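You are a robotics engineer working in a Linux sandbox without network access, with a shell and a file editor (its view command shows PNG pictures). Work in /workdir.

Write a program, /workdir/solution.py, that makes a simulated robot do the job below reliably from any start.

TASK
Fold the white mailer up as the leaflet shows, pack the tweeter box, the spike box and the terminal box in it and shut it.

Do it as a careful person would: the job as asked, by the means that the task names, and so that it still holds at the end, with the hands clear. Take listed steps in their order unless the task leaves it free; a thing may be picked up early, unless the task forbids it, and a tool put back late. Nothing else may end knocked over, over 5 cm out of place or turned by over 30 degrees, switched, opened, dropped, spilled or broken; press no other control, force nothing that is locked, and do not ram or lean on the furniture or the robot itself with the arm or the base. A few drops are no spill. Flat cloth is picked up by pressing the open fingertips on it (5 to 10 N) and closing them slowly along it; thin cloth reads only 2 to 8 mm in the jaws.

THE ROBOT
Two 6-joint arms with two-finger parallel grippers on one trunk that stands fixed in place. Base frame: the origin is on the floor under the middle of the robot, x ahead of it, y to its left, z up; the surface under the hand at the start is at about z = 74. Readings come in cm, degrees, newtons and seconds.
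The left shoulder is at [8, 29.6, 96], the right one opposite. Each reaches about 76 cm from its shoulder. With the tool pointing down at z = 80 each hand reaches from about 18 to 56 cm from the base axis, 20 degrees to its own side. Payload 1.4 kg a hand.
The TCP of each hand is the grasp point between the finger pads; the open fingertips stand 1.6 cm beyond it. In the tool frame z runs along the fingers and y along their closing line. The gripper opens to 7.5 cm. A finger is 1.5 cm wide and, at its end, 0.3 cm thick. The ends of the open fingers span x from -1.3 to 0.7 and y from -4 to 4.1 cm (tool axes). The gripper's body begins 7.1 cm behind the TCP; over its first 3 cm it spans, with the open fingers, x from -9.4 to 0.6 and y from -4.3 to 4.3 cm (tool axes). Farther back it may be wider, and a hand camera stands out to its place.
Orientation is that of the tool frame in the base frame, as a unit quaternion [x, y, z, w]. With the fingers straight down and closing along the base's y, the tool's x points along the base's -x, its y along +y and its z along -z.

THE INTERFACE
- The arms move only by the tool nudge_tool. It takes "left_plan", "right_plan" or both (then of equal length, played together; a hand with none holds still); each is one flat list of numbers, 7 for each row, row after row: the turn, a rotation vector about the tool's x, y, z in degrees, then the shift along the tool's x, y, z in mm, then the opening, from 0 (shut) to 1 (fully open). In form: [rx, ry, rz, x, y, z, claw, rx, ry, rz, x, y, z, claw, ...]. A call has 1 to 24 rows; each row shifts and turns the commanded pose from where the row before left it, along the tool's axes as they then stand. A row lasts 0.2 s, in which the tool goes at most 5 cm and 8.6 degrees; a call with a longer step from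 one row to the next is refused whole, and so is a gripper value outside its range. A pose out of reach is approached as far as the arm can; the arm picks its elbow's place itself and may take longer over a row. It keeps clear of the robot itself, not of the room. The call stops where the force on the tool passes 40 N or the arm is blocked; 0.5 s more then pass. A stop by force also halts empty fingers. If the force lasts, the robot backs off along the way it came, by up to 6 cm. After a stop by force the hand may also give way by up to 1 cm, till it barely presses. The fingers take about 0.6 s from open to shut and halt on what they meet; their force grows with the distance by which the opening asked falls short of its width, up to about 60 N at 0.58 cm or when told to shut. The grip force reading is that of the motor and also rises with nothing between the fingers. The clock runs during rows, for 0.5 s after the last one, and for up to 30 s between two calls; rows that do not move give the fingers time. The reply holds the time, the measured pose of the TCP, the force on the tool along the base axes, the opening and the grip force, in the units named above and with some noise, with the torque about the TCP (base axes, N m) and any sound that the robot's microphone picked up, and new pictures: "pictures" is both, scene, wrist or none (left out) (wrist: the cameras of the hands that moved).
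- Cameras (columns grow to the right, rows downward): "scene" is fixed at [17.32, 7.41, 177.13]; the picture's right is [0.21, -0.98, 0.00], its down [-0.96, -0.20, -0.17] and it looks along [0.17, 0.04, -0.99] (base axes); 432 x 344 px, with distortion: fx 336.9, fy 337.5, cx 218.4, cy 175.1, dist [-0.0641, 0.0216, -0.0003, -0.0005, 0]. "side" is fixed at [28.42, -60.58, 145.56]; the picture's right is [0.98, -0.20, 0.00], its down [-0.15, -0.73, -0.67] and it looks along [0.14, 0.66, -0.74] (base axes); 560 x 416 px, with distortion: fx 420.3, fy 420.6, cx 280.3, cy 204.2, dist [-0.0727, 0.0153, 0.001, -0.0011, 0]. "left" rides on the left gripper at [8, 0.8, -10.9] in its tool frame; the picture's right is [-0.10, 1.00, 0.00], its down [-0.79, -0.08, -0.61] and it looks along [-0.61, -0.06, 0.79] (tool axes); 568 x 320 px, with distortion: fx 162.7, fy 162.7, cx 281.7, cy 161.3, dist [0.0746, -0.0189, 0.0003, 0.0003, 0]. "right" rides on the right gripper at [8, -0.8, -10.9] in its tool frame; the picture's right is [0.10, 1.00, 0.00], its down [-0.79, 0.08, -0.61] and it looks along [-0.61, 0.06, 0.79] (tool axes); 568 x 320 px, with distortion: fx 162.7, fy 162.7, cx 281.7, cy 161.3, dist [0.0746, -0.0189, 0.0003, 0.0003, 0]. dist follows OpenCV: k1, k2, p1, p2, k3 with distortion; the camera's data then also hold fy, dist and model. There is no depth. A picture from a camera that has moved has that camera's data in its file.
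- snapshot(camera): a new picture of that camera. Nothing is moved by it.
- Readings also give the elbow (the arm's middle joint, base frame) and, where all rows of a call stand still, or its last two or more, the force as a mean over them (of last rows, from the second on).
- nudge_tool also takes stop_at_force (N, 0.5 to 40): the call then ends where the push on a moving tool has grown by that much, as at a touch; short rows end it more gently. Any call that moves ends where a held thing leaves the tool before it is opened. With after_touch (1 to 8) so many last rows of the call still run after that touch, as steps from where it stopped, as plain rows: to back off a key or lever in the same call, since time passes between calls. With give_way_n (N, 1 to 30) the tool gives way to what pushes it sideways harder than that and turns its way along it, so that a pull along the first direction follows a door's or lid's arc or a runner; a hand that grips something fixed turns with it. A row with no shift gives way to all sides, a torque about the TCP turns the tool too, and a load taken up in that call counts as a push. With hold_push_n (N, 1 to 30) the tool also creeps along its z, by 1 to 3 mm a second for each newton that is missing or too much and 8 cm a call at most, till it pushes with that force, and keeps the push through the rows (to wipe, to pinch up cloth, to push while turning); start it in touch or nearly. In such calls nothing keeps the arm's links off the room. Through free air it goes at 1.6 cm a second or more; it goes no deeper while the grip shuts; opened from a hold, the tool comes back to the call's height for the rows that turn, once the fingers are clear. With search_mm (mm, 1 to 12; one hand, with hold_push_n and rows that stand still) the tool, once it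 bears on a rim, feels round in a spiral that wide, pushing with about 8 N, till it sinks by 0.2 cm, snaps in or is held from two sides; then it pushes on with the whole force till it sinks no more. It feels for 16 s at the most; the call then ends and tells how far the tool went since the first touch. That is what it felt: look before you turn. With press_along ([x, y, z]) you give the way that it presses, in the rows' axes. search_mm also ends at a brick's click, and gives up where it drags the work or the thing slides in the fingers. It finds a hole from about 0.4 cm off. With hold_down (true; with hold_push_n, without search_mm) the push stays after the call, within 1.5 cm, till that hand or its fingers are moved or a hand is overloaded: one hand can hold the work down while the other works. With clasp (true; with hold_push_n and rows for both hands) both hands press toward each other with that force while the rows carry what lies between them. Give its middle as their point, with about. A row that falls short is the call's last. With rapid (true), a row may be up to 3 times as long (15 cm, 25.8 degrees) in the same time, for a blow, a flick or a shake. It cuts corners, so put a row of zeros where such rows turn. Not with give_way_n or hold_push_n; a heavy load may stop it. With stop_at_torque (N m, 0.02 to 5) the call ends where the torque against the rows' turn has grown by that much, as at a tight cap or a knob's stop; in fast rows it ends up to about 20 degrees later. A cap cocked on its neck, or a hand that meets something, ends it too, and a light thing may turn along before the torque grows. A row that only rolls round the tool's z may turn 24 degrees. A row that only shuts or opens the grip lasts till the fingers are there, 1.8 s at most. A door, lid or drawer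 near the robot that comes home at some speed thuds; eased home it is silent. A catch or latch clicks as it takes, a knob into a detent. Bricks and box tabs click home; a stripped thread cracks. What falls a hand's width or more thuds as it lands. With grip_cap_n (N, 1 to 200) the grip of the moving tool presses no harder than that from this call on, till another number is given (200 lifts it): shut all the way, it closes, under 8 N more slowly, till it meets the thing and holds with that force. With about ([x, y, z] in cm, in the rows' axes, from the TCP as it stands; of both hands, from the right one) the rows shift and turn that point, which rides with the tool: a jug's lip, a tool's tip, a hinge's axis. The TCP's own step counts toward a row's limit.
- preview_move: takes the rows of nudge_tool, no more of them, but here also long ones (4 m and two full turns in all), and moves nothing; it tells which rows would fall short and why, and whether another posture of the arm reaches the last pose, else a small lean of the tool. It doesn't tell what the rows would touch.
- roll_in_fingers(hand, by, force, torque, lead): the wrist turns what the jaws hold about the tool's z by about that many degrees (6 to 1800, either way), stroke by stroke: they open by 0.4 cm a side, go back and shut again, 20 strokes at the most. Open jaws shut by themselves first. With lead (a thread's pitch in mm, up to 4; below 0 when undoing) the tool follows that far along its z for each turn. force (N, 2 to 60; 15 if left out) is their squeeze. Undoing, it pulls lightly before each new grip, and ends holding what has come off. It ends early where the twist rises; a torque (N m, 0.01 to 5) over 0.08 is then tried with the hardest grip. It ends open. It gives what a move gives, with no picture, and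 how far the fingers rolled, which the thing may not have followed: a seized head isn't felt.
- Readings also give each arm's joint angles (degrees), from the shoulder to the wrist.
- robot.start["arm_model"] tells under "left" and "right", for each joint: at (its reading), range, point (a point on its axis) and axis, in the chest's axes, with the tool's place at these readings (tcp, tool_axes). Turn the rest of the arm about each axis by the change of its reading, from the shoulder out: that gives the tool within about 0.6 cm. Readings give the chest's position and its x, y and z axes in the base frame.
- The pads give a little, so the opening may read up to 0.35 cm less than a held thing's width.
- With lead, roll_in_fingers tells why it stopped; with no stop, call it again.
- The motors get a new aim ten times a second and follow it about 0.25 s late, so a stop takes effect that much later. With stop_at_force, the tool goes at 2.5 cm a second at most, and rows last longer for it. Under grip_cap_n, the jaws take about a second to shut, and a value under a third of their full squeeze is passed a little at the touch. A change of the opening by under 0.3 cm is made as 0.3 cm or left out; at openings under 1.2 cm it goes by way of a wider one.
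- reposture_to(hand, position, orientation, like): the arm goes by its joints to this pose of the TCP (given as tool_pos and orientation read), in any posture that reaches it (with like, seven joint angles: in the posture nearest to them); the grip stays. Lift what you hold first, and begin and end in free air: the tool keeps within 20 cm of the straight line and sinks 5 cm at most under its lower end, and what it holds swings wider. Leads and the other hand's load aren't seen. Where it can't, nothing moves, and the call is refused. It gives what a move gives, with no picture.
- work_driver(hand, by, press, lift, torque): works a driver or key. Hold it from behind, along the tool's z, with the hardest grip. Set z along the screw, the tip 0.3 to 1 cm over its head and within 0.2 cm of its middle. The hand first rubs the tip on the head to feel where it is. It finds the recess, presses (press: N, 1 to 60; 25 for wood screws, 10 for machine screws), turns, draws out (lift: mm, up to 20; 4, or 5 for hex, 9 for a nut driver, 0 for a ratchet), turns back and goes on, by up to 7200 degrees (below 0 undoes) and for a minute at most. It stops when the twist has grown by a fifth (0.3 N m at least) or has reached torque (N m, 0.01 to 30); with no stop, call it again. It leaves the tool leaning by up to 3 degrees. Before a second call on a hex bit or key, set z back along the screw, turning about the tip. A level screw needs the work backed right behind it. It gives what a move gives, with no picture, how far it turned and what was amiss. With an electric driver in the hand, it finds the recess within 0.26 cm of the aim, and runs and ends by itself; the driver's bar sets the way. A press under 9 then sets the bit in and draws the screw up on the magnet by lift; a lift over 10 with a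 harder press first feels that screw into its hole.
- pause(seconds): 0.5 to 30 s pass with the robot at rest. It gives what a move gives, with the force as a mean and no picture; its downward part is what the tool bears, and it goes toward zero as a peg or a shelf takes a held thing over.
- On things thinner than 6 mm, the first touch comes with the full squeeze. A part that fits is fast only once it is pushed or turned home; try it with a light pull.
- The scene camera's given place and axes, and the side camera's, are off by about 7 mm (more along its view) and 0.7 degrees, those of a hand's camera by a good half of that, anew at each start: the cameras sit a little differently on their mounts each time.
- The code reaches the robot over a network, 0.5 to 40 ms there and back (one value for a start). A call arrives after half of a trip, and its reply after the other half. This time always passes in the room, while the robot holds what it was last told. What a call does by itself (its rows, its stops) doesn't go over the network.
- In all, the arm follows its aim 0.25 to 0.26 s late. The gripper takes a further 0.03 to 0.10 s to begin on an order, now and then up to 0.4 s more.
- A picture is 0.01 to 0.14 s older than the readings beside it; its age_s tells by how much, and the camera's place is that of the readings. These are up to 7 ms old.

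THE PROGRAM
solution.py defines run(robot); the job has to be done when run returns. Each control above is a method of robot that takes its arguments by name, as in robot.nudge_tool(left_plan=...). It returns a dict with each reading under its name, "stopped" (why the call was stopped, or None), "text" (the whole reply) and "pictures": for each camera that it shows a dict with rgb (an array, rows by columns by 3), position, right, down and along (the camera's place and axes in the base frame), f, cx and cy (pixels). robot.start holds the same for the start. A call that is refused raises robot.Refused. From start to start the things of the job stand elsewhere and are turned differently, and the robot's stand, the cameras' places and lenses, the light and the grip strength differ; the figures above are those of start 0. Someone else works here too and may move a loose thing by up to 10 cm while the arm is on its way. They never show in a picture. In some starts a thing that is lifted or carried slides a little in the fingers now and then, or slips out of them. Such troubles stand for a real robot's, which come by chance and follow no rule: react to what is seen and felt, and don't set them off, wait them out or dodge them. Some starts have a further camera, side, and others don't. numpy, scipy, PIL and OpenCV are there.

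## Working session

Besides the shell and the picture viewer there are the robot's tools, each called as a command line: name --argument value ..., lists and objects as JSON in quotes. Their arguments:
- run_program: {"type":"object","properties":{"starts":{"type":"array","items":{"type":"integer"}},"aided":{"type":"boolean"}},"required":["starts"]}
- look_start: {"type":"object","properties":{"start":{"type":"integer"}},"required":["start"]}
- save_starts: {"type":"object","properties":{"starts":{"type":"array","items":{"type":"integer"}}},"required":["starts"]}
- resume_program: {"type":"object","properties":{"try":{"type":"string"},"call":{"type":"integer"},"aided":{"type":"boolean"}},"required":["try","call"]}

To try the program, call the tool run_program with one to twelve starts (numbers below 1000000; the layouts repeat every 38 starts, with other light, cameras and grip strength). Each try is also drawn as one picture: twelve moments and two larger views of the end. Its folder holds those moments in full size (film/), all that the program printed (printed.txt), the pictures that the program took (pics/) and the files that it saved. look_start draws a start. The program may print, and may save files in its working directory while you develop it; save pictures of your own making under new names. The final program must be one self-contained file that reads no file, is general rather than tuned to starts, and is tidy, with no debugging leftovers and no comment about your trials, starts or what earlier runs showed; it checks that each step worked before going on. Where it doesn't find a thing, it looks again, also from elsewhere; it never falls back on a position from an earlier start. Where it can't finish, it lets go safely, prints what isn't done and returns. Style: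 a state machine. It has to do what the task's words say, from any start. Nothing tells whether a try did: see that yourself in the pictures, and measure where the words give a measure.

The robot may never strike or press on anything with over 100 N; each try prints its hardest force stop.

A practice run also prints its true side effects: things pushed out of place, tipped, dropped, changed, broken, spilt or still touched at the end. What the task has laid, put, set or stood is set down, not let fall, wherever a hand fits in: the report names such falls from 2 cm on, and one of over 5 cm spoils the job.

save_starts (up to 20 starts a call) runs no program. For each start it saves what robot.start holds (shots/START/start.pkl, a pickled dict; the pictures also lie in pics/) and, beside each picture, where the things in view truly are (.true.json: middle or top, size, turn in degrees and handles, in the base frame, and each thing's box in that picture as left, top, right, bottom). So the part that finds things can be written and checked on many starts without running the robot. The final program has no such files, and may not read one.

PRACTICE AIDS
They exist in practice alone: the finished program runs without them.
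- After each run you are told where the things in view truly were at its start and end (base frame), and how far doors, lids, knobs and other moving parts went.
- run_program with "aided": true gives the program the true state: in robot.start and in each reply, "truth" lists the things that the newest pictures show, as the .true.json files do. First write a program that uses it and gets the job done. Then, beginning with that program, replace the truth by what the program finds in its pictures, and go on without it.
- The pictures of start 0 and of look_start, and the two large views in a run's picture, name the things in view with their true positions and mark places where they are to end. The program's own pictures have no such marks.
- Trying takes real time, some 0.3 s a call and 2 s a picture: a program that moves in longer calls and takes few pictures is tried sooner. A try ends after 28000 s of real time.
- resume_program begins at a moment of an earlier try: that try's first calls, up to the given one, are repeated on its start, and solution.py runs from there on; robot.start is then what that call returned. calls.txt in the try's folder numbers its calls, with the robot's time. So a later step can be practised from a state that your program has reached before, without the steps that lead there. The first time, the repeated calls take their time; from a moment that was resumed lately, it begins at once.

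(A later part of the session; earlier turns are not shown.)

```bash
cd /workdir; cat src/job.py src/rig.py
```

```text
ANYWHERE = (15, 65), (-30, 35), np.arange(0, 360, 4)
TRAY = grid(np.arange(-8.5, 8.6, 0.5), np.arange(-5, 5.1, 0.5), CARD)
SHUT = 86.5
LOOKOUTS = [ASIDE, gazing(40, 36, 98, 0, 0, 0), gazing(33, 20, 103, 20, 20, 0), gazing(26, 48, 95, -120, 20, 60)]


class GiveUp(Exception):
    """The job cannot be finished."""


class Job:
    """A state machine: after each step the cameras look again, and what they show decides the next state."""
    TRIES = 6

    def __init__(self, robot):
        self.rig = Rig(robot)
        self.eyes = Eyes(self.rig)
        self.plan, self.pose = None, None
        self.folds, self.expected, self.loose = dict.fromkeys(FOLDS, 0.0), {}, set()
        self.boxes, self.packed, self.held, self.sighted = {}, set(), None, None
        self.felt, self.clicked, self.locked = Counter(), set(), set()
        self.tries, self.troubles = Counter(), 0

    def run(self):
        while state := self.next_state():
            name, *arguments = state
            key = (name, *(a for a in arguments if isinstance(a, (str, int))))
            self.tries[key] += 1
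            if self.tries[key] > self.TRIES:
                raise GiveUp(f"{name.replace('_', ' ')} failed again and again")
            self.enter(name, arguments)

    def enter(self, name, arguments):
        try:
            getattr(self, name)(*arguments)
            self.troubles = 0
        except (Trouble, self.rig.robot.Refused) as trouble:
            print(f"{name.replace('_', ' ')}: {trouble}")
            self.troubles += 1
            self.recover()
        if self.plan:
            self.look()

    def next_state(self):
        folds = self.folds
        if not self.plan:
            return ("survey",)
        for name in (n for n in GOODS if n not in self.packed and n not in self.boxes and not self.tries["seek", n]):
            return ("seek", name)
        if min(folds["front"], folds["back"]) < 72 and not self.locked:
            slack = 2.5 + 0.5 * self.tries["turn_blank",]
            if max(folds["front"], folds["back"]) < 10 and not self.lies_at(self.plan.across, slack, 2.5 * slack):
                return self.clearing("turning") or ("turn_blank",)
            return self.clearing("walls") or (("raise_front",) if folds["front"] < 10 else ("raise_back",) if self.tuck_height() < 1.6
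                                              else ("stand_back",) if folds["back"] < 72 else ("stand_front",))
        slack = 1.8 + 0.3 * self.tries["slide",]
        if folds["lid"] < 10 and not self.lies_at(self.plan.facing, slack, 2.2 * slack):
            return self.clearing("sliding") or ("slide",)
        for side in (s for s in HANDS[::-1] if s not in self.locked):
            if self.stands(side):
                return ("press_side", side)
            if min(folds[f"{side} {wall} ear"] for wall in WALLS.values()) < 65:
                return self.clearing("sides") or ("turn_ears", side)
        for side in (s for s in HANDS[::-1] if s not in self.locked):
            return self.clearing("sides") or ("roll_side", side)
        for name in (n for n in GOODS if n not in self.packed):
            return ("seek", name) if name not in self.boxes else self.clearing("packing") or ("pack", name)
        if folds["lid"] > 70:
            return None if folds["lid"] > SHUT else ("press_shut",)
        if folds["tuck"] < 45 and max(folds["left wing"], folds["right wing"]) < 45:
            return ("bend_tuck",)
        for side in HANDS:
            if folds[f"{side} wing"] < 85:
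                return ("turn_wing", side)
        return ("shut",)

    # What is known of the table

    def lies_at(self, goal, distance, angle):
        return (np.array(gap(self.pose, goal)) < (distance, angle)).all()

    def tuck_height(self):
        return apply(panel_frames(self.folds)["tuck"], [0, 31.3, 0])[2]

    def stands(self, side):
        return self.folds[f"{side} outer"] > 80

    def bench(self):
        return Bench(self.rig, self.plan.table, placed(self.pose, self.folds), self.boxes, min(self.troubles, 3))

    def clearing(self, stage):
        bench, (now, later) = self.bench(), self.plan.needs(stage, self.pose)
        for name in self.boxes:
            move = self.tries["park", name] + self.tries["draw", name] < 6 and bench.clearing(name, now, later, stage == "packing")
            if move:
                return move[0], name, move[1:]
        return None

    def look(self):
        """Finds the mailer and the loose boxes anew, if need be with the hands elsewhere."""
        for lookout in [None, REST, *LOOKOUTS[1:3]]:
            if lookout is not None:
                self.look_from(lookout)
            views = self.eyes.look(*self.eyes.fixed, *HANDS)
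            if self.follow_mailer(views, self.loose, False) or self.follow_mailer(views, self.loose, True):
                break
        else:
            raise GiveUp("the mailer is not to be seen lying on the table")
        if lookout is not None:
            rest(self.rig, *HANDS)
        for side in self.clicked - self.locked:
            if self.stands(side):
                held = {*WALLS.values(), *(f"{side} {part}" for part in ("outer", "inner", "front ear", "back ear"))}
                self.locked.add(side)
                self.loose -= held
                self.folds.update(dict.fromkeys(held, 90.0))
        self.clicked = set()
        self.follow_boxes(views)

    def look_from(self, lookout):
        self.rig.travel({hand: inverse(self.rig.work) @ mirrored(lookout, hand) for hand in HANDS}, 0)

    def follow_mailer(self, views, loose, wide):
        """Takes the mailer's pose and folds from the views; tells whether they show it well enough."""
        views = [view for view in views if view.camera != "side"]
        guess = self.pose if self.loose or self.expected else search_blank(views, *ANYWHERE)
        pose, folds, quality = Tracker(views).track(guess, self.folds, self.expected, loose, wide)
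        if quality < 0.13:
            return False
        self.rig.work = self.pose = pose
        self.folds, self.loose, self.expected = folds, self.loose | set(self.expected), {}
        return True

    def follow_boxes(self, views):
        """Seeks each box that is not packed: in the tray, once that is made, and on the table."""
        bench, table = self.bench(), self.plan.table
        for name in (name for name in GOODS if name not in self.packed and name != self.sighted):
            if len(self.locked) == 2 and spot_box(views, bench.frames, name, apply(self.pose, TRAY))[1] > 0.03:
                self.packed.add(name)
                self.boxes.pop(name, None)
            elif (found := find_box(views, bench.frames, name, CELLS, (table.inside > 0) & (table.room > 0))) is not None:
                self.boxes[name] = bench.laid(name, found)
        self.sighted = None

    def undone(self):
        steps = {"folding the tray": len(self.locked) == 2, **{f"packing the {name}": name in self.packed for name in GOODS},
                 "shutting the lid": self.folds["lid"] > SHUT}
        return [step for step, done in steps.items() if not done]

    def sight_box(self, hand, name):
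        """From above a box, looks until it lies still; gives its pose, turned as near as may be to the known one."""
        known, last = self.boxes[name], None
        for _ in range(5):
            around = known[:3, 3] + grid(np.arange(-12, 12.1, 0.75), np.arange(-12, 12.1, 0.75), 0)
            found = find_box(self.eyes.look(hand), placed(self.pose, self.folds), name, around)
            if found is None:
                del self.boxes[name]
                raise Trouble(f"the {name} is not where it was")
            found = min((found @ frame(turn(Z, a)) for a in like_turns(name)), key=lambda pose: gap(pose, known)[1])
            if last is not None and gap(found, last)[0] < 0.35:
                self.boxes[name] = found
                if gap(found, known)[0] < 2 and gap(found, known)[1] < 12:
                    return found
                self.sighted = name
                break
            last = found
        raise Trouble(f"the {name} has moved")

    def recover(self):
        """Sets down what is held, lets go, and takes both hands up and out of the way."""
        rig = self.rig
        rig.work = np.eye(4)
        try:
            if self.held and holds(rig, *self.held[:2]):
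                hand, name, T = self.held
                rig.travel({hand: [shifted(rig.pose(hand), z=3), shifted(T, z=10), shifted(T, z=3)]})
                set_down(rig, hand, name, T, JAWS)
            self.held = None
            for hand in sorted(HANDS, key=lambda hand: -rig.tip(hand)[2]):
                if gap(rig.pose(hand), mirrored(REST, hand))[0] > 3:
                    with suppress(Trouble):
                        let_go(rig, hand)
            rest(rig, *HANDS)
        except (Trouble, rig.robot.Refused) as trouble:
            print(f"letting go: {trouble}")

    # The states

    def survey(self):
        rig, eyes = self.rig, self.eyes
        rig.travel({hand: mirrored(ASIDE, hand) for hand in HANDS}, 0)
        fixed, close = eyes.look(*eyes.fixed), []
        blank = search_blank(fixed, *ANYWHERE)
        blank = fit_mailer(fixed[:1], blank, {}, {}, (8, 4, 3))[0]
        for T in CALIBRATION_POSES:
            rig.travel({hand: mirrored(T, hand) for hand in HANDS})
            close += eyes.look(*HANDS)
        rest(rig, *HANDS)
        self.pose = eyes.calibrate(close, fixed, blank)
        self.plan = Plan(Table(fixed + close, self.pose))
        self.follow_boxes(fixed + close)

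    def seek(self, name):
        for T in LOOKOUTS:
            self.look_from(T)
            self.follow_boxes(self.eyes.look(*self.eyes.fixed, *HANDS))
            if name in self.boxes:
                self.tries["seek", name] = 0
                break
        rest(self.rig, *HANDS)

    def pick_up(self, hand, name, grip):
        self.rig.work = np.eye(4)
        self.rig.travel({hand: way_down(self.rig, hand, self.boxes[name] @ grip)}, JAWS)
        T = self.sight_box(hand, name) @ grip
        self.held = hand, name, T
        return take(self.rig, hand, name, T)

    def park(self, name, move):
        hand, grip, put = move
        put = shifted(put, z=self.pick_up(hand, name, grip))
        self.rig.travel({hand: self.bench().carrying(hand, self.held[2], put)})
        set_down(self.rig, hand, name, put, JAWS)
        self.held, self.boxes[name] = None, put @ inverse(grip)
        lift_off(self.rig, hand, 6)
        rest(self.rig, hand)

    def draw(self, name, move):
        self.rig.work = np.eye(4)
        hand, way = move
        del self.boxes[name]
        slide_fingers(self.rig, {hand: (way, [0 * Z] * len(way))})

    def turn_blank(self):
        self.rig.work = np.eye(4)
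        slide_fingers(self.rig, squeezing(self.bench(), self.plan.drags(self.pose)))

    def raise_front(self):
        self.expected = {"front": 18}
        self.felt["front"] = pry_front(self.rig)

    def raise_back(self):
        self.expected = {"back": 5, "lid": 10}
        self.felt["back"] = pry_back(self.rig)

    def stand_back(self):
        self.expected = {"back": 85, "lid": -17}
        fold_back(self.rig, self.felt["back"], self.folds["back"] > 45)
        self.folds.update({f"{side} back ear": -36.0 for side in SIDES})

    def stand_front(self):
        self.expected = {"front": 88}
        fold_front(self.rig, self.felt["front"])
        self.folds.update({f"{side} front ear": -36.0 for side in SIDES})

    def slide(self):
        self.loose |= {name for name in FOLDS if name.endswith("ear") and name.split()[0] not in self.locked}
        slide_by_front_wall(self.rig, self.folds["front"], self.plan.facing)
        self.pose = self.plan.facing

    def turn_ears(self, side):
        hold_for_side(self.rig, SIDES[side], 1)
        for e, wall in WALLS.items():
            if self.folds[f"{side} {wall} ear"] < 65:
                self.expected[f"{side} {wall} ear"] = 88
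                fold_ear(self.rig, SIDES[side], e)
        rest(self.rig, side)
        leave_the_tray(self.rig, SIDES[side])

    def roll_side(self, side):
        rig, s, inner = self.rig, SIDES[side], f"{side} inner"
        hold_for_side(rig, s)
        if self.folds[inner] < 6:
            self.expected = {inner: 12}
            self.felt[side] = pry_side(rig, s)
            rest(rig, side)
            self.follow_mailer(self.eyes.look("scene", side), (), False)
        if self.folds[inner] >= 6:
            self.expected = {f"{side} outer": 90, inner: 90}
            with self.listening(side):
                roll_side(rig, s, self.felt[side], self.folds[f"{side} outer"] > 30)
                lock_side(rig, s, self.felt[side])
        leave_the_tray(rig, s)

    def press_side(self, side):
        rig, s = self.rig, SIDES[side]
        hold_for_side(rig, s)
        with self.listening(side):
            straddle_side(rig, s)
            lock_side(rig, s, self.felt[side])
        if self.tries["press_side", side] > 1:
            self.clicked.add(side)
        leave_the_tray(rig, s)

    @contextmanager
    def listening(self, side):
        clicks = self.rig.clicks
        try:
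            yield
        finally:
            if self.rig.clicks > clicks:
                self.clicked.add(side)

    def pack(self, name):
        rig, choice = self.rig, self.bench().packing_grip(name, self.boxes[name])
        if not choice:
            raise Trouble(f"no hand can take the {name}")
        hand, grip = choice
        high, lean = self.pick_up(hand, name, grip), math.degrees(math.acos(-grip[2, 2]))
        rig.travel({hand: self.bench().carrying(hand, self.held[2], self.pose @ shifted(beside_the_tray(SIDES[hand], lean), z=-3))})
        rig.work = self.pose
        put_in_the_tray(rig, hand, name, lean, high)
        self.held = None

    def bend_tuck(self):
        self.expected = {"tuck": 56}
        crease_tuck(self.rig, 1, self.folds["lid"])

    def turn_wing(self, side):
        self.expected = {f"{side} wing": 95, "lid": -13}
        fold_wing(self.rig, SIDES[side], self.folds["lid"])

    def shut(self):
        self.expected = {"lid": 91, "tuck": 88}
        shut_lid(self.rig, 1, self.folds["lid"], self.folds["tuck"])

    def press_shut(self):
        self.expected = {"lid": 91, "tuck": 88}
        press_lid(self.rig, 1, self.folds["lid"])


def run(robot):
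    job = Job(robot)
    try:
        job.run()
        print("The mailer is folded, packed and shut.")
    except GiveUp as reason:
        job.recover()
        print(f"Stopped, because {reason}. Not done: {', '.join(job.undone())}.")


JAWS = 7.5
TIP = 1.6
OUT_OF_REACH = "the way is out of reach"


class Trouble(Exception):
    """A step that did not work."""


def tip_at(point, R, corner=(0.0, 0.0)):
    """Tool pose that puts a point of the fingers' end (x, y in the tool) at a place."""
    return frame(R, np.asarray(point, float) - R @ [corner[0], corner[1], TIP])


def standing(point, R):
    """Tool pose in which the shut fingers stand on a level surface at a place."""
    return tip_at(point, R, (0.6 if R[2, 0] < -0.02 else -0.8 if R[2, 0] > 0.02 else 0.0,
                             -0.3 * np.clip(R[2, 1] / 0.02, -1, 1)))


def shifted(T, x=0.0, y=0.0, z=0.0):
    return frame(T[:3, :3], T[:3, 3] + [x, y, z])


def leaning(toward, degrees):
    """Direction of fingers that point down and, by so many degrees, toward a level direction."""
    return unit(toward) * math.sin(math.radians(degrees)) - Z * math.cos(math.radians(degrees))


def row_from(A, B, claw):
    D = inverse(A) @ B
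    return [float(v) for v in (*np.degrees(rotvec(D[:3, :3])), *(10 * D[:3, 3]), claw)]


class Arm:
    FRICTION = np.array([0.22, 0.55, 0.33, 0.25, 0.3, 0.25])

    def __init__(self, name, start, chest):
        self.name = name
        self.kin = Kinematics(start["arm_model"][name], chest)
        self.errors = ArmErrors(self.kin)
        self.note(start)
        self.start_anew(False)
        self.claw = min(1.0, self.opening / JAWS)

    def start_anew(self, lost):
        """Takes the reading for the commanded pose; a lost arm knows that pose only roughly."""
        self.aim, self.command, self.lead, self.lost = self.reading, self.reading, np.zeros(6), lost

    def leading(self, T):
        """The command for a next aim, with each joint led by what its friction holds it back; and that lead."""
        q = self.kin.solve(T)[0]
        lead = np.clip(self.lead + 3 * (q - self.kin.solve(self.aim)[0]), -self.FRICTION, self.FRICTION)
        return self.kin.forward(q + lead) @ inverse(self.kin.forward(q)) @ T, lead

    def note(self, reply):
        if self.name + "_tool_pos" in reply:
            self.reading = frame(Rot.from_quat(reply[self.name + "_orientation"]).as_matrix(), reply[self.name + "_tool_pos"])
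            self.force = np.array(reply[self.name + "_force"], float)
            self.opening, self.joints = reply[self.name + "_opening"], reply[self.name + "_joint angles"]

    def margin(self, T):
        return self.kin.solve(T)[1]

    def body_clearance(self, T):
        """How far hand and wrist keep from the robot's plate and from the arm's own foot."""
        centres, radii = (a[:self.kin.HAND + 6] for a in self.kin.spheres(T))
        foot = self.kin.points[0]
        plate = np.maximum(centres[:, 0] - foot[0] - 10.0, centres[:, 2] - foot[2] + 5.0)
        return (np.minimum(plate, np.linalg.norm((centres - foot)[:, :2], axis=1) - 7.0) - radii).min()

    def outward(self, point):
        """The level direction from the arm's foot to a place."""
        return unit((np.asarray(point, float) - self.kin.points[0]) * [1, 1, 0])


class Rig:
    """Moves the arms. Poses are true ones, given in the frame `self.work`; a number in a way sets the opening (cm)."""
    ROWS = 24

    def __init__(self, robot):
        self.robot = robot
        chest = frame(np.array(robot.start["chest axes"], float).T, robot.start["chest position"])
        self.arms = {hand: Arm(hand, robot.start, chest) for hand in HANDS}
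        self.work, self.clicks = np.eye(4), 0

    def call(self, control, **arguments):
        reply = getattr(self.robot, control)(**arguments)
        for arm in self.arms.values():
            arm.note(reply)
        self.clicks += "click" in reply["text"]
        return reply

    def pose(self, hand):
        arm = self.arms[hand]
        return inverse(self.work) @ arm.errors.true(arm.reading)

    def aim(self, hand):
        arm = self.arms[hand]
        return inverse(self.work) @ arm.errors.true(arm.aim)

    def tip(self, hand):
        return apply(self.pose(hand), [0, 0, TIP])

    def lag(self, hand):
        """How far the soft arm stays behind its aim."""
        return self.aim(hand)[:3, 3] - self.pose(hand)[:3, 3]

    def force(self, hand):
        return self.work[:3, :3].T @ self.arms[hand].force

    def as_read(self, hand, T):
        return self.arms[hand].errors.read(self.work @ T)

    def pushing(self, hand, T, force, corner=(0.0, 0.0)):
        """The aim that makes the fingers' end, or another point of the tool, push with a force (N) at T."""
        T = self.work @ T
        aim = self.arms[hand].kin.loaded(T, self.work[:3, :3] @ force, apply(T, [*corner, TIP][:3]))
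        return inverse(self.work) @ aim

    def arms_gap(self, left, right):
        (a, ra), (b, rb) = (self.arms[hand].kin.spheres(self.work @ T) for hand, T in zip(HANDS, (left, right)))
        return (np.linalg.norm(a[:, None] - b, axis=2) - ra[:, None] - rb).min()

    def rows(self, hand, way, step, swing):
        """Cuts a way into rows of aim and claw. A pair of pose and opening changes both together."""
        arm = self.arms[hand]
        T, claw, out = arm.aim, arm.claw, []
        for item in way if isinstance(way, list) else [way]:
            goal, opening = item if isinstance(item, tuple) else (item, None) if np.ndim(item) else (None, item)
            T1 = T if goal is None else arm.kin.eased(self.as_read(hand, goal))
            claw1 = claw if opening is None else min(1.0, max(0.0, opening / JAWS))
            distance, angle = gap(T, T1)
            n = max(1, math.ceil(distance / step), math.ceil(angle / swing))
            late = goal is not None
            out += [(blend(T, T1, k / n), claw + (claw1 - claw) * (k - late) / n) for k in range(1, n + 1)]
            T, claw = T1, claw1
        return out if out[-1][1] == claw else out + [(T, claw)]

    def send(self, plans, options):
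        """One call with as many of the rows as fit in; gives why it ended early, if it did, and how many rows are done."""
        arms, numbers, stages = [self.arms[hand] for hand in plans], {hand: [] for hand in plans}, []
        for k, goals in enumerate(zip(*plans.values())):
            commands = [arm.leading(T) for arm, (T, _) in zip(arms, goals)]
            gaps = [gap(arm.command, C) for arm, (C, _) in zip(arms, commands)]
            n = max(max(1, math.ceil(distance / 4.95), math.ceil(angle / 8.55)) for distance, angle in gaps)
            if stages and len(stages) + n > self.ROWS:
                break
            for left in range(n, 0, -1):
                for arm, (T, claw), (C, lead) in zip(arms, goals, commands):
                    command = blend(arm.command, C, 1 / left)
                    numbers[arm.name] += row_from(arm.command, command, claw)
                    arm.aim, arm.command, arm.lead, arm.claw = blend(arm.aim, T, 1 / left), command, lead, claw
                stages.append((k, [(arm.aim, arm.command, arm.lead, arm.claw) for arm in arms]))
        reply = self.call("nudge_tool", **{hand + "_plan": plan for hand, plan in numbers.items()}, **options)
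        last = re.search(r"(?:stopped in|as the arm can:) row (\d+)", reply["text"])
        k, states = stages[int(last.group(1)) - 1 if last else -1]
        for arm, state in zip(arms, states):
            arm.aim, arm.command, arm.lead, arm.claw = state
        if reply["stopped"]:
            for arm in self.arms.values():
                arm.start_anew(True)
            return reply["stopped"].split(";")[0], k
        short = re.findall(r"(left|right) hand out of reach.*short by ([\d.]+) cm and ([\d.]+)", reply["text"])
        for hand, distance, angle in short:
            self.arms[hand].lost = True
            if float(distance) > 0.8 or float(angle) > 2.5:
                self.arms[hand].start_anew(True)
        return short and OUT_OF_REACH, k + 1

    def play(self, plans, patience=4, **options):
        """Plays rows. Past a few that fall short, where card slides out of the fingers, or after one jolt, it goes on."""
        count, shortfalls = max(len(plan) for plan in plans.values()), 0
        plans = {hand: plan + plan[-1:] * (count - len(plan)) for hand, plan in plans.items()}
        resting = {hand: (arm.aim, arm.claw) for hand, arm in self.arms.items() if hand not in plans}
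        while count:
            why, done = self.send(plans, options)
            count -= done
            plans = {hand: plan[done:] for hand, plan in plans.items()}
            if why == OUT_OF_REACH:
                shortfalls += 1
            elif why:
                patience -= 1 if "held thing left" in why else 3
                plans.update({hand: [row] * count for hand, row in resting.items()})
            if patience < 0 or shortfalls > 5:
                raise Trouble(why)

    def move(self, ways, step=3.0, swing=7.0, **options):
        self.play({hand: self.rows(hand, way, step, swing) for hand, way in ways.items()}, **options)

    def swing_rows(self, hand, goals, opening):
        """Rows through free air that go evenly in the joints from pose to pose."""
        arm = self.arms[hand]
        T, fine = arm.aim, []
        for goal in goals:
            T1 = arm.kin.eased(self.as_read(hand, goal))
            q0, q1 = arm.kin.solve(T)[0], arm.kin.solve(T1)[0]
            rest0, rest1 = inverse(arm.kin.forward(q0)) @ T, inverse(arm.kin.forward(q1)) @ T1
            n = max(2, math.ceil(np.abs(q1 - q0).max() / 1.5))
            for k in range(1, n + 1):
                P = arm.kin.forward(q0 + (q1 - q0) * k / n) @ blend(rest0, rest1, k / n)
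                P[2, 3] = max(P[2, 3], T[2, 3] + (T1[2, 3] - T[2, 3]) * k / n - 0.5)
                fine.append(P)
            T = T1
        poses, last = [], arm.aim
        for P, following in zip(fine, fine[1:]):
            distance, angle = gap(last, following)
            if distance > 4.2 or angle > 7.6:
                poses.append(P)
                last = P
        claw = arm.claw if opening is None else min(1.0, opening / JAWS)
        return [(P, claw) for P in poses + [T]]

    def reachable(self, hand, goals):
        """Asks the robot whether the open hand could travel by way of these poses."""
        if self.arms[hand].claw < 1:
            self.move({hand: [JAWS] * 3})
        poses = [T for T, _ in self.swing_rows(hand, goals, None)]
        poses = [self.arms[hand].command] + poses[::-math.ceil(len(poses) / self.ROWS)][::-1]
        plan = [number for A, B in zip(poses, poses[1:]) for number in row_from(A, B, 1.0)]
        return "fall short" not in self.call("preview_move", **{hand + "_plan": plan})["text"]

    def travel(self, goals, opening=None):
        """Takes the hands through free air by way of the given poses."""
        lost = [self.arms[hand] for hand in goals if self.arms[hand].lost]
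        for arm in lost:
            arm.start_anew(True)
        self.play({hand: self.swing_rows(hand, way if isinstance(way, list) else [way], opening) for hand, way in goals.items()}, 0)
        for arm in lost:
            with suppress(self.robot.Refused):
                arm.lost = bool(self.call("reposture_to", hand=arm.name, position=arm.command[:3, 3].tolist(), like=arm.joints,
                                          orientation=Rot.from_matrix(arm.command[:3, :3]).as_quat().tolist())["stopped"])

    def settle(self, hand, T, tries=2, within=0.1, axes=(1, 1, 1)):
        """Makes up for what the soft arm falls short of a place."""
        for _ in range(tries):
            miss = (T[:3, 3] - self.pose(hand)[:3, 3]) * axes
            if np.linalg.norm(miss) < within:
                break
            self.move({hand: shifted(self.aim(hand), *np.clip(miss, -2.5, 2.5))})
```

```bash
cd /workdir; cat src/track.py; cat exp/harness.py; cat o.sh; cat tmp/s1.py; cat tmp/v1.py; cat off.py
```

```text
BEARINGS = 12


def line_samples(step=0.7):
    """Points along the cut edges and creases, the way out of the panel at each, the panel's number, and which are creases."""
    found = []
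    for number, (name, outline) in enumerate(OUTLINES.items()):
        for a, b in zip(outline, np.roll(outline, -1, 0)):
            n, out = round(np.linalg.norm(b - a) / step), np.cross(unit(b - a), Z)
            for p in np.linspace(a, b, 2 * n + 1)[1::2]:
                beyond = [other for other in PANELS if depth_inside(OUTLINES[other], p + 0.04 * out) > 0]
                if not beyond or beyond[0] == PANELS[name][0]:
                    found.append((p, out, number, bool(beyond)))
    return [np.array(column) for column in zip(*found)]


def panel_map():
    """The number of the panel at each square millimetre of the flat blank."""
    points = grid(np.arange(-30, 30, 0.1), np.arange(-20, 40, 0.1), 0) + 0.05
    numbers = np.full(points.shape[:2], -1, np.int8)
    for number, outline in enumerate(OUTLINES.values()):
        numbers[depth_inside(outline, points) > -0.03] = number
    return numbers


def carriers(name):
    """The folds that move a panel."""
    return [name.replace("top", "inner")] + carriers(PANELS[name][0]) if name else []


LINES, LINE_OUTS, LINE_OWNERS, CREASED = line_samples()
PANEL_MAP = panel_map()
LID_FRONT = (LINE_OWNERS == list(PANELS).index("tuck")) & CREASED
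CARRIED_BY = {fold: np.array([fold in carriers(name) for name in PANELS]) for fold in FOLDS}


def edge_filter(angle, across):
    y, x = np.mgrid[-6:7, -6:7]
    u, v = x * math.cos(angle) + y * math.sin(angle), y * math.cos(angle) - x * math.sin(angle)
    kernel = v * np.exp(-0.5 * (u / 2.5) ** 2 - 0.5 * (v / across) ** 2)
    return (2 * kernel / np.abs(kernel).sum()).astype(np.float32)


class EdgeMap:
    """For each pixel of a view, freed of its lens's distortion, and each bearing: the evidence for an edge there."""

    def __init__(self, view):
        self.view, self.pose = view, view.pose
        pixels = grid(np.arange(view.size[1]), np.arange(view.size[0]), 0)[..., 1::-1]
        rays = np.dstack([(pixels - view.centre) / view.focal, np.ones(pixels.shape[:2])]) @ view.pose[:3, :3].T
        eye = view.pose[:3, 3]
        points = eye + rays * ((eye[2] - TABLE) / np.maximum(-rays[..., 2:], 0.3))
        seen = cv2.resize(cv2.erode(view.sees(points[2::4, 2::4]).astype(np.uint8), None, borderValue=0), view.size, interpolation=0)
        r, g, b = np.moveaxis(np.log(view.sample(view.project(points)) + 12), -1, 0)
        light, red = (r + g + b) / 3, r - b
        steps = np.array([np.hypot(cv2.filter2D(light, -1, edge_filter(a, 0.8)), 2 * cv2.filter2D(red, -1, edge_filter(a, 1.1)))
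                          for a in np.arange(BEARINGS) * math.pi / BEARINGS])
        clutter = cv2.GaussianBlur(steps.min(0), None, 4)
        maps = []
        for step in steps:
            peak = np.maximum(0, step - 0.8 * cv2.GaussianBlur(step, None, 3))
            maps.append(peak / (peak + 0.02 + 2 * clutter))
        self.sharp = np.array([(cv2.GaussianBlur(m, None, 0.8) - 0.2) * seen for m in maps])
        self.soft = np.array([(cv2.GaussianBlur(cv2.dilate(m, None), None, 1.5) - 0.3) * seen for m in maps])

    def pixels(self, points):
        p = (points - self.pose[:3, 3]) @ self.pose[:3, :3]
        return p[..., :2] / np.maximum(p[..., 2:], 1.0) * self.view.focal + self.view.centre

    def lines(self, frames, chosen):
        """For sets of panel frames: where the chosen line samples are in space, their bearing and their weight here."""
        F = frames[:, LINE_OWNERS[chosen]]
        R, normal = F[..., :3, :3], F[..., :3, 2]
        points, out = np.einsum("npij,pj->npi", R, LINES[chosen]) + F[..., :3, 3], np.einsum("npij,pj->npi", R, LINE_OUTS[chosen])
        eye = self.pose[:3, 3]
        local = (points[:, None] - frames[:, :, None, :3, 3]) @ frames[..., :3, :3]
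        e = (eye - frames[:, :, None, :3, 3]) @ frames[..., :3, :3]
        back = (CARD / 2 - local[..., 2]) / (e[..., 2] - local[..., 2] + 1e-6)
        cells = np.clip((local[..., :2] + back[..., None] * (e - local)[..., :2] + (30, 20)) * 10, 0, 599).astype(int)
        before = back * np.linalg.norm(eye - points, axis=-1)[:, None]
        hidden = ((before > 0.2) & (back < 1) & (PANEL_MAP[cells[..., 0], cells[..., 1]] == np.arange(len(PANELS))[:, None])).any(1)
        averted = (((eye - points) * out).sum(-1) < 0) | CREASED[chosen]
        points = points + normal * (np.sign(((eye - points) * normal).sum(-1)) * averted * CARD / 2)[..., None]
        run = self.pixels(points + 0.7 * np.cross(out, normal)) - self.pixels(points)
        bearing = np.round(np.arctan2(run[..., 1], run[..., 0]) * BEARINGS / math.pi).astype(int) % BEARINGS
        return points, bearing, ~hidden * np.minimum(np.linalg.norm(run, axis=-1), 3) * np.where(CREASED[chosen], 0.5, 1)

    def support(self, points, bearing, weight, sharp):
        x, y = np.moveaxis(np.clip(self.pixels(points) + 0.5, 0, self.view.size - 1).astype(int), -1, 0)
        return ((self.sharp if sharp else self.soft)[bearing, y, x] * weight).sum(-1)


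class Tracker:
    """Finds the mailer's state (x, y, turn and the fold angles) for which its edges best match the views."""
    SWINGS = {"front": (0, 115, 7), "back": (0, 115, 20), "lid": (-45, 93, 16), "tuck": (-15, 120, 6), "ear": (-75, 150, 5),
              "outer": (0, 93, 12), "inner": (0, 98, 14), "wing": (-45, 150, 6)}
    NEXT = {"back": "lid", "lid": "tuck", "left outer": "left inner", "right outer": "right inner"}

    def __init__(self, views):
        self.maps = [EdgeMap(view) for view in views]
        self.guess = None

    @staticmethod
    def frames(states):
        poses = np.array([level(*state[:3]) for state in states])
        return np.stack([poses @ F for F in panel_frames(dict(zip(FOLDS, states.T[3:]))).values()], 1)

    def doubt(self, states):
        off = ((states - self.guess) / ([2, 2, 5] + [12] * len(FOLDS))) ** 2
        return 15 * (off / (1 + off)).sum(-1)

    def scores(self, states, sharp, moving=None):
        frames, chosen = self.frames(states), CARRIED_BY[moving][LINE_OWNERS] if moving else slice(None)
        sunk = np.maximum(0, TABLE - 0.2 - carried(frames, LINE_OWNERS[chosen], LINES[chosen])[..., 2]).sum(1)
        return sum(m.support(*m.lines(frames, chosen), sharp) for m in self.maps) - self.doubt(states) - 5 * sunk

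    def best(self, states, sharp, moving=None):
        return states[self.scores(np.array(states), sharp, moving).argmax()]

    def shift(self, state, maps, reach, step, turns, sharp):
        """The best state with the same folds, within a reach (cm) and among the given turns."""
        steps = np.arange(-round(reach / step), round(reach / step) + 1) * step
        shifts, found = grid(steps, steps, 0).reshape(-1, 3), []
        for angle in turns:
            turned = state + angle * np.eye(len(state))[2]
            states = turned + np.pad(shifts, [(0, 0), (0, len(FOLDS))])
            scores = -self.doubt(states)
            for m in maps:
                points, bearing, weight = m.lines(self.frames(turned[None]), slice(None))
                used = np.flatnonzero(weight[0])[::2 - sharp]
                scores += m.support(points[:, used] + shifts[:, None], bearing[:, used], weight[:, used], sharp) * (2 - sharp)
            found.append((scores.max(), states[scores.argmax()]))
        return max(found, key=lambda item: item[0])[1]

    @staticmethod
    def turned(state, name, angles, steady=None):
        """States with a fold at each of the angles; a steady fold beyond it turns the other way."""
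        states = np.tile(state, (len(angles), 1))
        states[:, 3 + FOLDS.index(name)] = angles
        if steady:
            states[:, 3 + FOLDS.index(steady)] -= angles - state[3 + FOLDS.index(name)]
        return states

    @staticmethod
    def is_free(state, name):
        """Whether a fold can swing, or is shut in by others."""
        folds, side = dict(zip(FOLDS, state[3:])), name.split()[0]
        if name in WALLS.values():
            return max(folds["left outer"], folds["right outer"]) < 80
        if name.endswith(("wing", "tuck")):
            return folds["lid"] < 75
        return not name.endswith("ear") or folds[f"{side} outer"] < 80

    def scan(self, state, name):
        """Tries a fold through its whole range."""
        low, high, radius = self.SWINGS[name.split()[-1]]
        states = self.turned(state, name, np.arange(low, high, 25 / radius))
        scores = self.scores(states, False, name)
        peaks = [k for k in np.argsort(-scores) if scores[k] == scores[max(0, k - 2):k + 3].max()]
        return self.best([state, *states[peaks[:3]]], False)

    def polish(self, state, name, sharp):
        low, high, radius = self.SWINGS[name.split()[-1]]
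        angles = np.clip(state[3 + FOLDS.index(name)] + np.arange(-3, 4) * (6 if sharp else 14) / radius, low, high)
        states = [self.turned(state, name, angles, steady) for steady in {None, self.NEXT.get(name)}]
        return self.best(np.vstack(states), sharp, name)

    def seated(self, state):
        """A lid that is nearly shut stands as high as the hands' cameras still see an edge where its front would be."""
        states = self.turned(state, "lid", np.arange(70, 93), "tuck")
        lines = [(m, *m.lines(self.frames(states), LID_FRONT)) for m in self.maps if m.view.camera in HANDS]
        evidence = np.mean([m.support(points, bearing, 1 / LID_FRONT.sum(), True) for m, points, bearing, _ in lines], 0)
        return states[np.argmax(evidence >= 0.55 * evidence.max())] if evidence.max() > 0.1 else state

    def search(self, pose, folds, loose, wide):
        """From a guess, seeks the mailer's place and tries the loose folds in turn."""
        state = self.guess = np.array([*pose[:2, 3], yaw_of(pose), *(folds[name] for name in FOLDS)], float)
        far = self.shift(state, self.maps[:1], 20 if wide else 12, 0.7, np.arange(-180, 180, 2.5) if wide else np.arange(-30, 31, 2.5), False)
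        state = self.best([self.shift(start, self.maps, 1, 0.25, range(-3, 4), False) for start in (state, far)], False)
        for name in loose:
            if self.is_free(state, name):
                state = self.polish(self.scan(state, name), name, False)
        return self.scores(state[None], False)[0], state, self.guess

    def track(self, pose, folds, expected, loose, wide):
        """After a step that was expected to change some folds: the pose, the folds, and how well their edges are seen."""
        guesses, order = [{**folds, **expected}] + [folds] * bool(expected), [*expected, *(name for name in FOLDS if name in loose)]
        _, state, self.guess = max((self.search(pose, guess, order, wide) for guess in guesses), key=lambda found: found[0])
        for step in (0.1, 0.05):
            state = self.shift(state, self.maps, 3 * step, step, np.arange(-2, 3) * 4 * step, True)
            for name in FOLDS:
                if name in order and self.is_free(state, name):
                    state = self.polish(state, name, True)
        if state[3 + FOLDS.index("lid")] > 72:
            state = self.seated(state)
        lines = [m.lines(self.frames(state[None]), slice(None)) for m in self.maps]
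        quality = sum(m.support(*line, False)[0] for m, line in zip(self.maps, lines)) / sum(line[2].sum() for line in lines)
        return level(*state[:3]), dict(zip(FOLDS, state[3:])), quality


import pickle, os, sys, time, io, glob, traceback
np.set_printoptions(precision=2, suppress=True, linewidth=170)
import builtins
say = builtins.print
def print(*a, file=None, **k):
    if file: return say(*a, file=file)
    with open('out.txt', 'a') as f: say(*a, file=f)
SHORT = lambda n: n[13:].replace(' wall top', ' top').replace('lid wing', 'wing').replace(' wall', '').replace(' flap', '')
TINY = lambda n: n.replace('left ', 'L').replace('right ', 'R').replace(' ear', 'E').replace('front', 'f').replace('back', 'b') if ' ' in n else n
def truth_pose(T):
    A = [(0, 0)]; B = [T['']['centre'][:2]]
    for n in ('front', 'back', 'left outer', 'right outer'):
        if n in T: A.append(PANELS[n][1]); B.append(T[n]['pivot'][:2])
    A = np.array(A, float); B = np.array(B); a = A - A.mean(0); c = B - B.mean(0)
    th = np.degrees(np.arctan2((a[:, 0] * c[:, 1] - a[:, 1] * c[:, 0]).sum(), (a * c).sum())) if len(A) > 2 else T['']['yaw']
    R = turn(Z, th); return frame(R, np.r_[B.mean(0) - R[:2, :2] @ A.mean(0), 74])
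def true_now(job, *cams):
    job.rig.truth = {}
    for c in cams or ('scene',): job.rig.call('snapshot', camera=c)
    T = {SHORT(n): t for n, t in job.rig.truth.items() if n.startswith('white mailer')}
    return job.G @ truth_pose(T), {n: t['now'] for n, t in T.items() if 'now' in t}
def xyz(T): return '(%.1f %.1f %.0f)' % (T[0, 3], T[1, 3], yaw_of(T))
class DevRig(Rig):
    n = 0; t = 0
    def call(s, control, **a):
        r = Rig.call(s, control, **a); s.n += control != 'preview_move' or COUNT_PREVIEWS; s.t = r.get('time_s', s.t)
        if control == 'snapshot':
            s.pics = getattr(s, 'pics', 0) + 1
            for t in r.get('truth') or (): s.truth[t['name']] = t
        if control == 'nudge_tool':
            for l in r['text'].split('\n'):
                if not re.match(r"(time_s|stops so|chest|(left|right)(_| joints allow))", l) or "click" in l: print('  >>%d' % s.n, re.sub(r'approached as far as the arm can|\(1 is at the shoulder\)|\(the readings are.*|; the commanded.*|stopped in |the force on the tool passed its limit at | hand\b|heard: ', '', l)[:130])
        if control == 'preview_move': return r
        with open('log.txt', 'a') as f:
            print(s.n, '%.1f' % s.t, control, {k: v for k, v in a.items() if not k.endswith('_plan')} or '', *('%s tip %s z %s aim %s F %s g %.1f |' % (h[0], s.tip(h).round(1), np.degrees(np.arcsin(s.pose(h)[:2, 2])).round(0), apply(s.aim(h), [0, 0, TIP]).round(1), s.force(h).round(0), s.arms[h].opening) for h in HANDS if h + '_plan' in a), s.watch() if WATCH and control == 'nudge_tool' else '', file=f)
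        return r
    def watch(s):
        T = {}
        for c in WATCH_CAMS:
            s.n += 1
            for t in s.robot.snapshot(camera=c).get('truth') or ():
                if t['name'].startswith('white mailer'): T[SHORT(t['name'])] = t
        o = ' '.join('%s=%.0f' % (TINY(n), T[n]['now']) if n in T else '?' for n in WATCH)
        if '' in T:
            M = inverse(s.work) @ s.G @ truth_pose(T)
            if gap(M, np.eye(4))[0] > .25 or gap(M, np.eye(4))[1] > 1: o += ' M' + xyz(M)
            if T['']['centre'][2] > 74.4: o += ' up%.1f' % (T['']['centre'][2] - 74.15)
        return o
class Pickler(pickle.Pickler):
    def persistent_id(s, o):
        if o is s.robot: return 'robot'
        if isinstance(o, type) and globals().get(o.__name__) is o and o.__module__ == Job.__module__: return o.__name__
class Unpickler(pickle.Unpickler):
    def persistent_load(s, i): return s.robot if i == 'robot' else globals()[i]
def packed_view(v): return {**v.__dict__, 'rgb': cv2.imencode('.png', (v.rgb - 4).astype(np.uint8))[1]}
class DevJob(Job):
    TRIES = 3; G = None; looks = 0; shown = {}
    def __init__(s, robot):
        Job.__init__(s, robot); s.rig.__class__ = DevRig; s.rig.truth = {}
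    def enter(s, name, args):
        for A in s.rig.arms.values(): A.errors.views = []
        with open('ck_%d.pkl' % s.rig.n, 'wb') as f: p = Pickler(f); p.robot = s.rig.robot; p.dump(s)
        s.state = name
        print('#%d %s %s' % (s.rig.n, name, ' '.join(a.split()[0] for a in args if isinstance(a, str))), args[1][0] + ' ' + xyz(args[1][2] @ inverse(args[1][1])) if name == 'park' else '', flush=True)
        if name in STOP_AT or s.rig.n > LAST_CALL: raise GiveUp('stop')
        Job.enter(s, name, args)
    def survey(s):
        Job.survey(s); t = s.plan.table; print('   table', t.front, t.right, t.left, xyz(s.plan.across), xyz(s.pose), list(s.eyes.fixed))
    def look(s):
        s.rig.truth = {}; old = dict(s.boxes); was = set(s.packed); Job.look(s); o = ''
        for n in GOODS:
            t = s.rig.truth.get(n)
            if t and s.G is not None:
                P = s.G @ level(*t['centre'][:2], t['yaw'])
                if n in s.packed:
                    if n not in was: o += ' %s in %s z%.1f' % (n[:2], xyz(inverse(s.pose) @ P), t['centre'][2] - 74)
                elif n not in s.boxes or gap(P, s.boxes[n])[0] > 1: o += ' %s MISSEEN %s true %s' % (n[:2], xyz(s.boxes[n]) if n in s.boxes else None, xyz(P))
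            if n in s.boxes and (n not in old or gap(old[n], s.boxes[n])[0] > 1.2): o += ' %s now %s' % (n[:2], xyz(s.boxes[n]))
        o += ''.join(' %s packed' % n[:2] for n in s.packed - was if n not in s.rig.truth)
        if o: print('  ', o)
    def follow_mailer(s, views, loose, wide):
        T = {SHORT(n): t for n, t in s.rig.truth.items() if n.startswith('white mailer')}; M = None
        true = {n: t['now'] for n, t in T.items() if 'now' in t}
        for n in [n for n in true if 'inner' in n]:
            if n[:-5] + 'top' in true: true[n] = (true[n] + true[n[:-5] + 'top']) / 2
            else: del true[n]
        if '' in T:
            M = truth_pose(T)
            if s.G is None: s.rig.G = s.G = s.pose @ inverse(M)
            M = s.G @ M
        if not wide: pickle.dump(dict(views=[packed_view(v) for v in views], pose=s.pose, folds=s.folds, loose=set(loose), expected=s.expected, state=s.state, M=M, true=true, locked=set(s.locked)), open('look_%03d.pkl' % s.rig.n, 'wb'))
        before = s.pose
        if not Job.follow_mailer(s, views, loose, wide): print('  NOT SEEN', wide); return False
        new = {n: a for n, a in s.folds.items() if abs(a - s.shown.get(n, 0)) > 3.5}; s.shown = {**s.shown, **new}
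        o = ' '.join('%s=%.0f' % (TINY(n), a) for n, a in new.items())
        if gap(before, s.pose)[0] > .5 or gap(before, s.pose)[1] > 1.5: o += ' moved ' + (xyz(inverse(before) @ s.pose) if gap(before, s.pose)[1] < 10 else 'to ' + xyz(s.pose))
        if M is not None:
            if gap(M, s.pose)[0] > .45 or gap(M, s.pose)[1] > 1.3: o += ' POSE ERR ' + xyz(inverse(M) @ s.pose)
            o += ''.join(' ERR %s %.0f/%.0f' % (TINY(n), s.folds[n], true[n]) for n in s.loose if n in true and abs(s.folds[n] - true[n]) > 9)
        if o: print('    ', o)
        return True
def run(robot):
    t0 = time.time()
    if RESUME:
        with open(glob.glob('/workdir/runs/%s/ck_%d.pkl' % RESUME)[0], 'rb') as f: u = Unpickler(f); u.robot = robot; job = u.load()
        job.tries = Counter(); job.rig.G = job.G
        for A in job.rig.arms.values():
            if not hasattr(A, 'lead'): A.command, A.lead, A.lost = A.aim, np.zeros(6), True
        if not hasattr(job, 'expected'):
            job.folds = {n: job.folds[n] for n in FOLDS}; job.expected = {}; job.packed = set(job.packed); job.clicked = set(); job.troubles = job.rig.clicks = 0
            job.loose = {n for n in FOLDS if abs(job.folds[n]) > 3 and not (n.split()[0] in job.locked and 'wing' not in n)}
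        PREPARE(job)
    else: job = DevJob(robot)
    try: MAIN(job); print('DONE'); say('DONE')
    except GiveUp as e: print('GIVE UP', e); say('GIVE UP', e)
    print('t=%.0f real %.0f' % (job.rig.t, time.time() - t0))
WATCH = (); WATCH_CAMS = ('scene',); COUNT_PREVIEWS = True; RESUME = None; STOP_AT = (); LAST_CALL = 1200; PREPARE = lambda job: None; MAIN = lambda job: job.run()
#!/bin/bash
# o.sh [RUN] [full]: out.txt of the newest (or given) run, all starts; routine lines are left out unless full
r=${1:-$(ls /workdir/runs | tail -1 | cut -c1-3)}
for d in /workdir/runs/$r*; do echo "== $(basename $d)"; python3 - $d/out.txt $2 <<'P'
import sys,re
t=open(sys.argv[1]).read()
t=re.sub(r' out of reach,\s*: row [\d, ]+\(row \d+: ',' OOR ',t); t=re.sub(r'the arm |cm and |\.0 degrees\)?|degrees\)?','',t)
t=re.sub(r' +',' ',t.replace('\n',' '))
if len(sys.argv)<3:
    t=re.sub(r' ERR [LR]inner 1?\d/-?0| >>\d+ row 1[12] \(\w+\): the held thing left the tool| [LR]inner=(9|1[0-3])\b| [LR][fb]E=(-\d+|8[4-9]|9[0-6])\b| [LR]outer=(8[6-9]|9[0-2])| [LR]inner=(8[5-9]|9[0-6])| back=8\d| lid=-(1\d|2[0-3])\b| front=(8[3-9]|9[0-2])','',t)
    t=re.sub(r' >>\d+ click, click',' C',t); t=t.replace("would meet the robot's body; short by",'body').replace('the held thing left the tool','SLIP').replace(" ['scene', 'side']",'').replace('turn_','').replace('raise_','r').replace('stand_','s').replace('roll_side','roll')
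    t=re.sub(r' (sp|te|tw) in \((\S+) (\S+) \S+\) z1\.[0-2]',r' \2,\3',t).replace(' right',' R').replace(' left',' L')
print(t)
P
done
import glob,re,sys
for d in sorted(glob.glob('runs/09[0-9]_*')+glob.glob('runs/1*')):
    try: L=open(d+'/log.txt').read().split('\n'); out=open(d+'/out.txt').read()
    except: continue
    clicks={int(n) for n in re.findall(r'>>(\d+) click',out)}
    L=[l for l in L if 'nudge' in l]
    for i,l in enumerate(L):
        g=re.findall(r'g ([\d.]+) \|',l)
        if 'grip_cap' in l and len(g)==1 and .7<=float(g[0])<=1.0 and re.search(r'z \[ *-?\d\. +3[4-9]\.\]',l):
            s=''; ok=False
            for m in L[i+1:i+9]:
                gg=float(re.findall(r'g ([\d.]+) \|',m)[0])
                if gg>4: break
                tip=[float(x) for x in re.search(r'tip \[([^\]]*)\]',m).group(1).split()]; F=re.search(r'F \[([^\]]*)\]',m).group(1).split()
                s+=' %.1f/%.1f/%s'%(gg,tip[2],F[2][:-1]); ok|=int(m.split()[0]) in clicks
            print(d[5:],l.split()[0],g[0],s,'OK' if ok else 'FAIL')
exec(open('/workdir/off.py').read())
rows=[]
for a in sys.argv[1:]:
    run,n=a.split(':'); d=look(run,int(n)); ims=[]
    for v in [v for v in d['views'] if v.camera!='side']:
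        im=np.clip(v.rgb-4,0,255).astype(np.uint8)[...,::-1]
        P=np.vstack([apply(F,o) for F,o in zip(placed(d['M'],{**d['folds'],**d['expected'],**d['true']}),OUTLINES.values())]); p=v.project(P)
        lo=np.clip(p.min(0)-15,0,v.size).astype(int); hi=np.clip(p.max(0)+15,0,v.size).astype(int)
        im=im[lo[1]:hi[1],lo[0]:hi[0]]
        if v.camera in HANDS: im=im[::-1,::-1]
        sc=min(450/im.shape[1],330/im.shape[0]); im=cv2.resize(im,None,fx=sc,fy=sc,interpolation=cv2.INTER_CUBIC)
        cv2.putText(im,f'{a} {v.camera} x{sc:.1f}',(3,14),0,.45,(0,0,255),1)
        ims.append(np.pad(im,((0,332-im.shape[0]),(0,452-im.shape[1]),(0,0))))
    rows.append(np.hstack(ims))
cv2.imwrite('/workdir/tmp/a.png',np.vstack(rows))
"""offline helpers"""
import sys,time,pickle,glob,os; sys.path[:0]=['/workdir']
import tl
for f in 'kin calib mailer view outline track rig eyes table goods fold lid plan pack job'.split():
    if os.path.exists(f'/workdir/src/{f}.py'): exec(compile(open(f'/workdir/src/{f}.py').read(),f'src/{f}.py','exec'))
np.set_printoptions(precision=2,suppress=True,linewidth=170)
def unpack(d):
    v=View.__new__(View); v.__dict__.update(d); v.rgb=v.rgb.astype(np.float32)+4; v.wood=np.array([.37,.03]); return v
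def setup(st):
    class R: start=tl.start(st)
    g=Rig(R); return g,Eyes(g)
def survey(st,run='078'):
    g,e=setup(st); V=[e.place(unpack(d)) for d in pickle.load(open(f'/workdir/runs/{run}_start{st}/views.pkl','rb'))]
    F=[v for v in V if v.camera not in HANDS]; H=[v for v in V if v.camera in HANDS]
    c=f'/workdir/tmp/cal_{run}_{st}.pkl'
    if os.path.exists(c):
        x,e.fixed,B=pickle.load(open(c,'rb'))
        for h in HANDS: g.arms[h].errors.x=x[h]
        for v in V: e.place(v)
    else:
        B=search_blank(F,(15,65),(-30,35),np.arange(0,360,4)); B=fit_mailer(F[:1],B,{},{},(8,4,3))[0]
        B=e.calibrate(H,F,B); pickle.dump(({h:g.arms[h].errors.x for h in HANDS},e.fixed,B),open(c,'wb'))
    x,y,a=tl.flatpose(tl.truth(st)); M=level(x,y,np.degrees(a))
    return g,e,F,H,B,B@inverse(M)
class Unp(pickle.Unpickler):
    def persistent_load(s,i): return None if i=='robot' else globals().get(i) or globals()[i.replace('Dev','')]
def ck(run,n): return Unp(open(glob.glob(f'/workdir/runs/{run}/ck_{n}.pkl')[0],'rb')).load()
def look(run,n=None):
    d=pickle.load(open(run if n is None else f'/workdir/runs/{run}/look_{n:03d}.pkl','rb'))
    d['views']=[unpack_png(v) for v in d['views']]; return d
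def unpack_png(d):
    v=View.__new__(View); v.__dict__.update(d); v.rgb=cv2.imdecode(v.rgb,1).astype(np.float32)+4; return v
```

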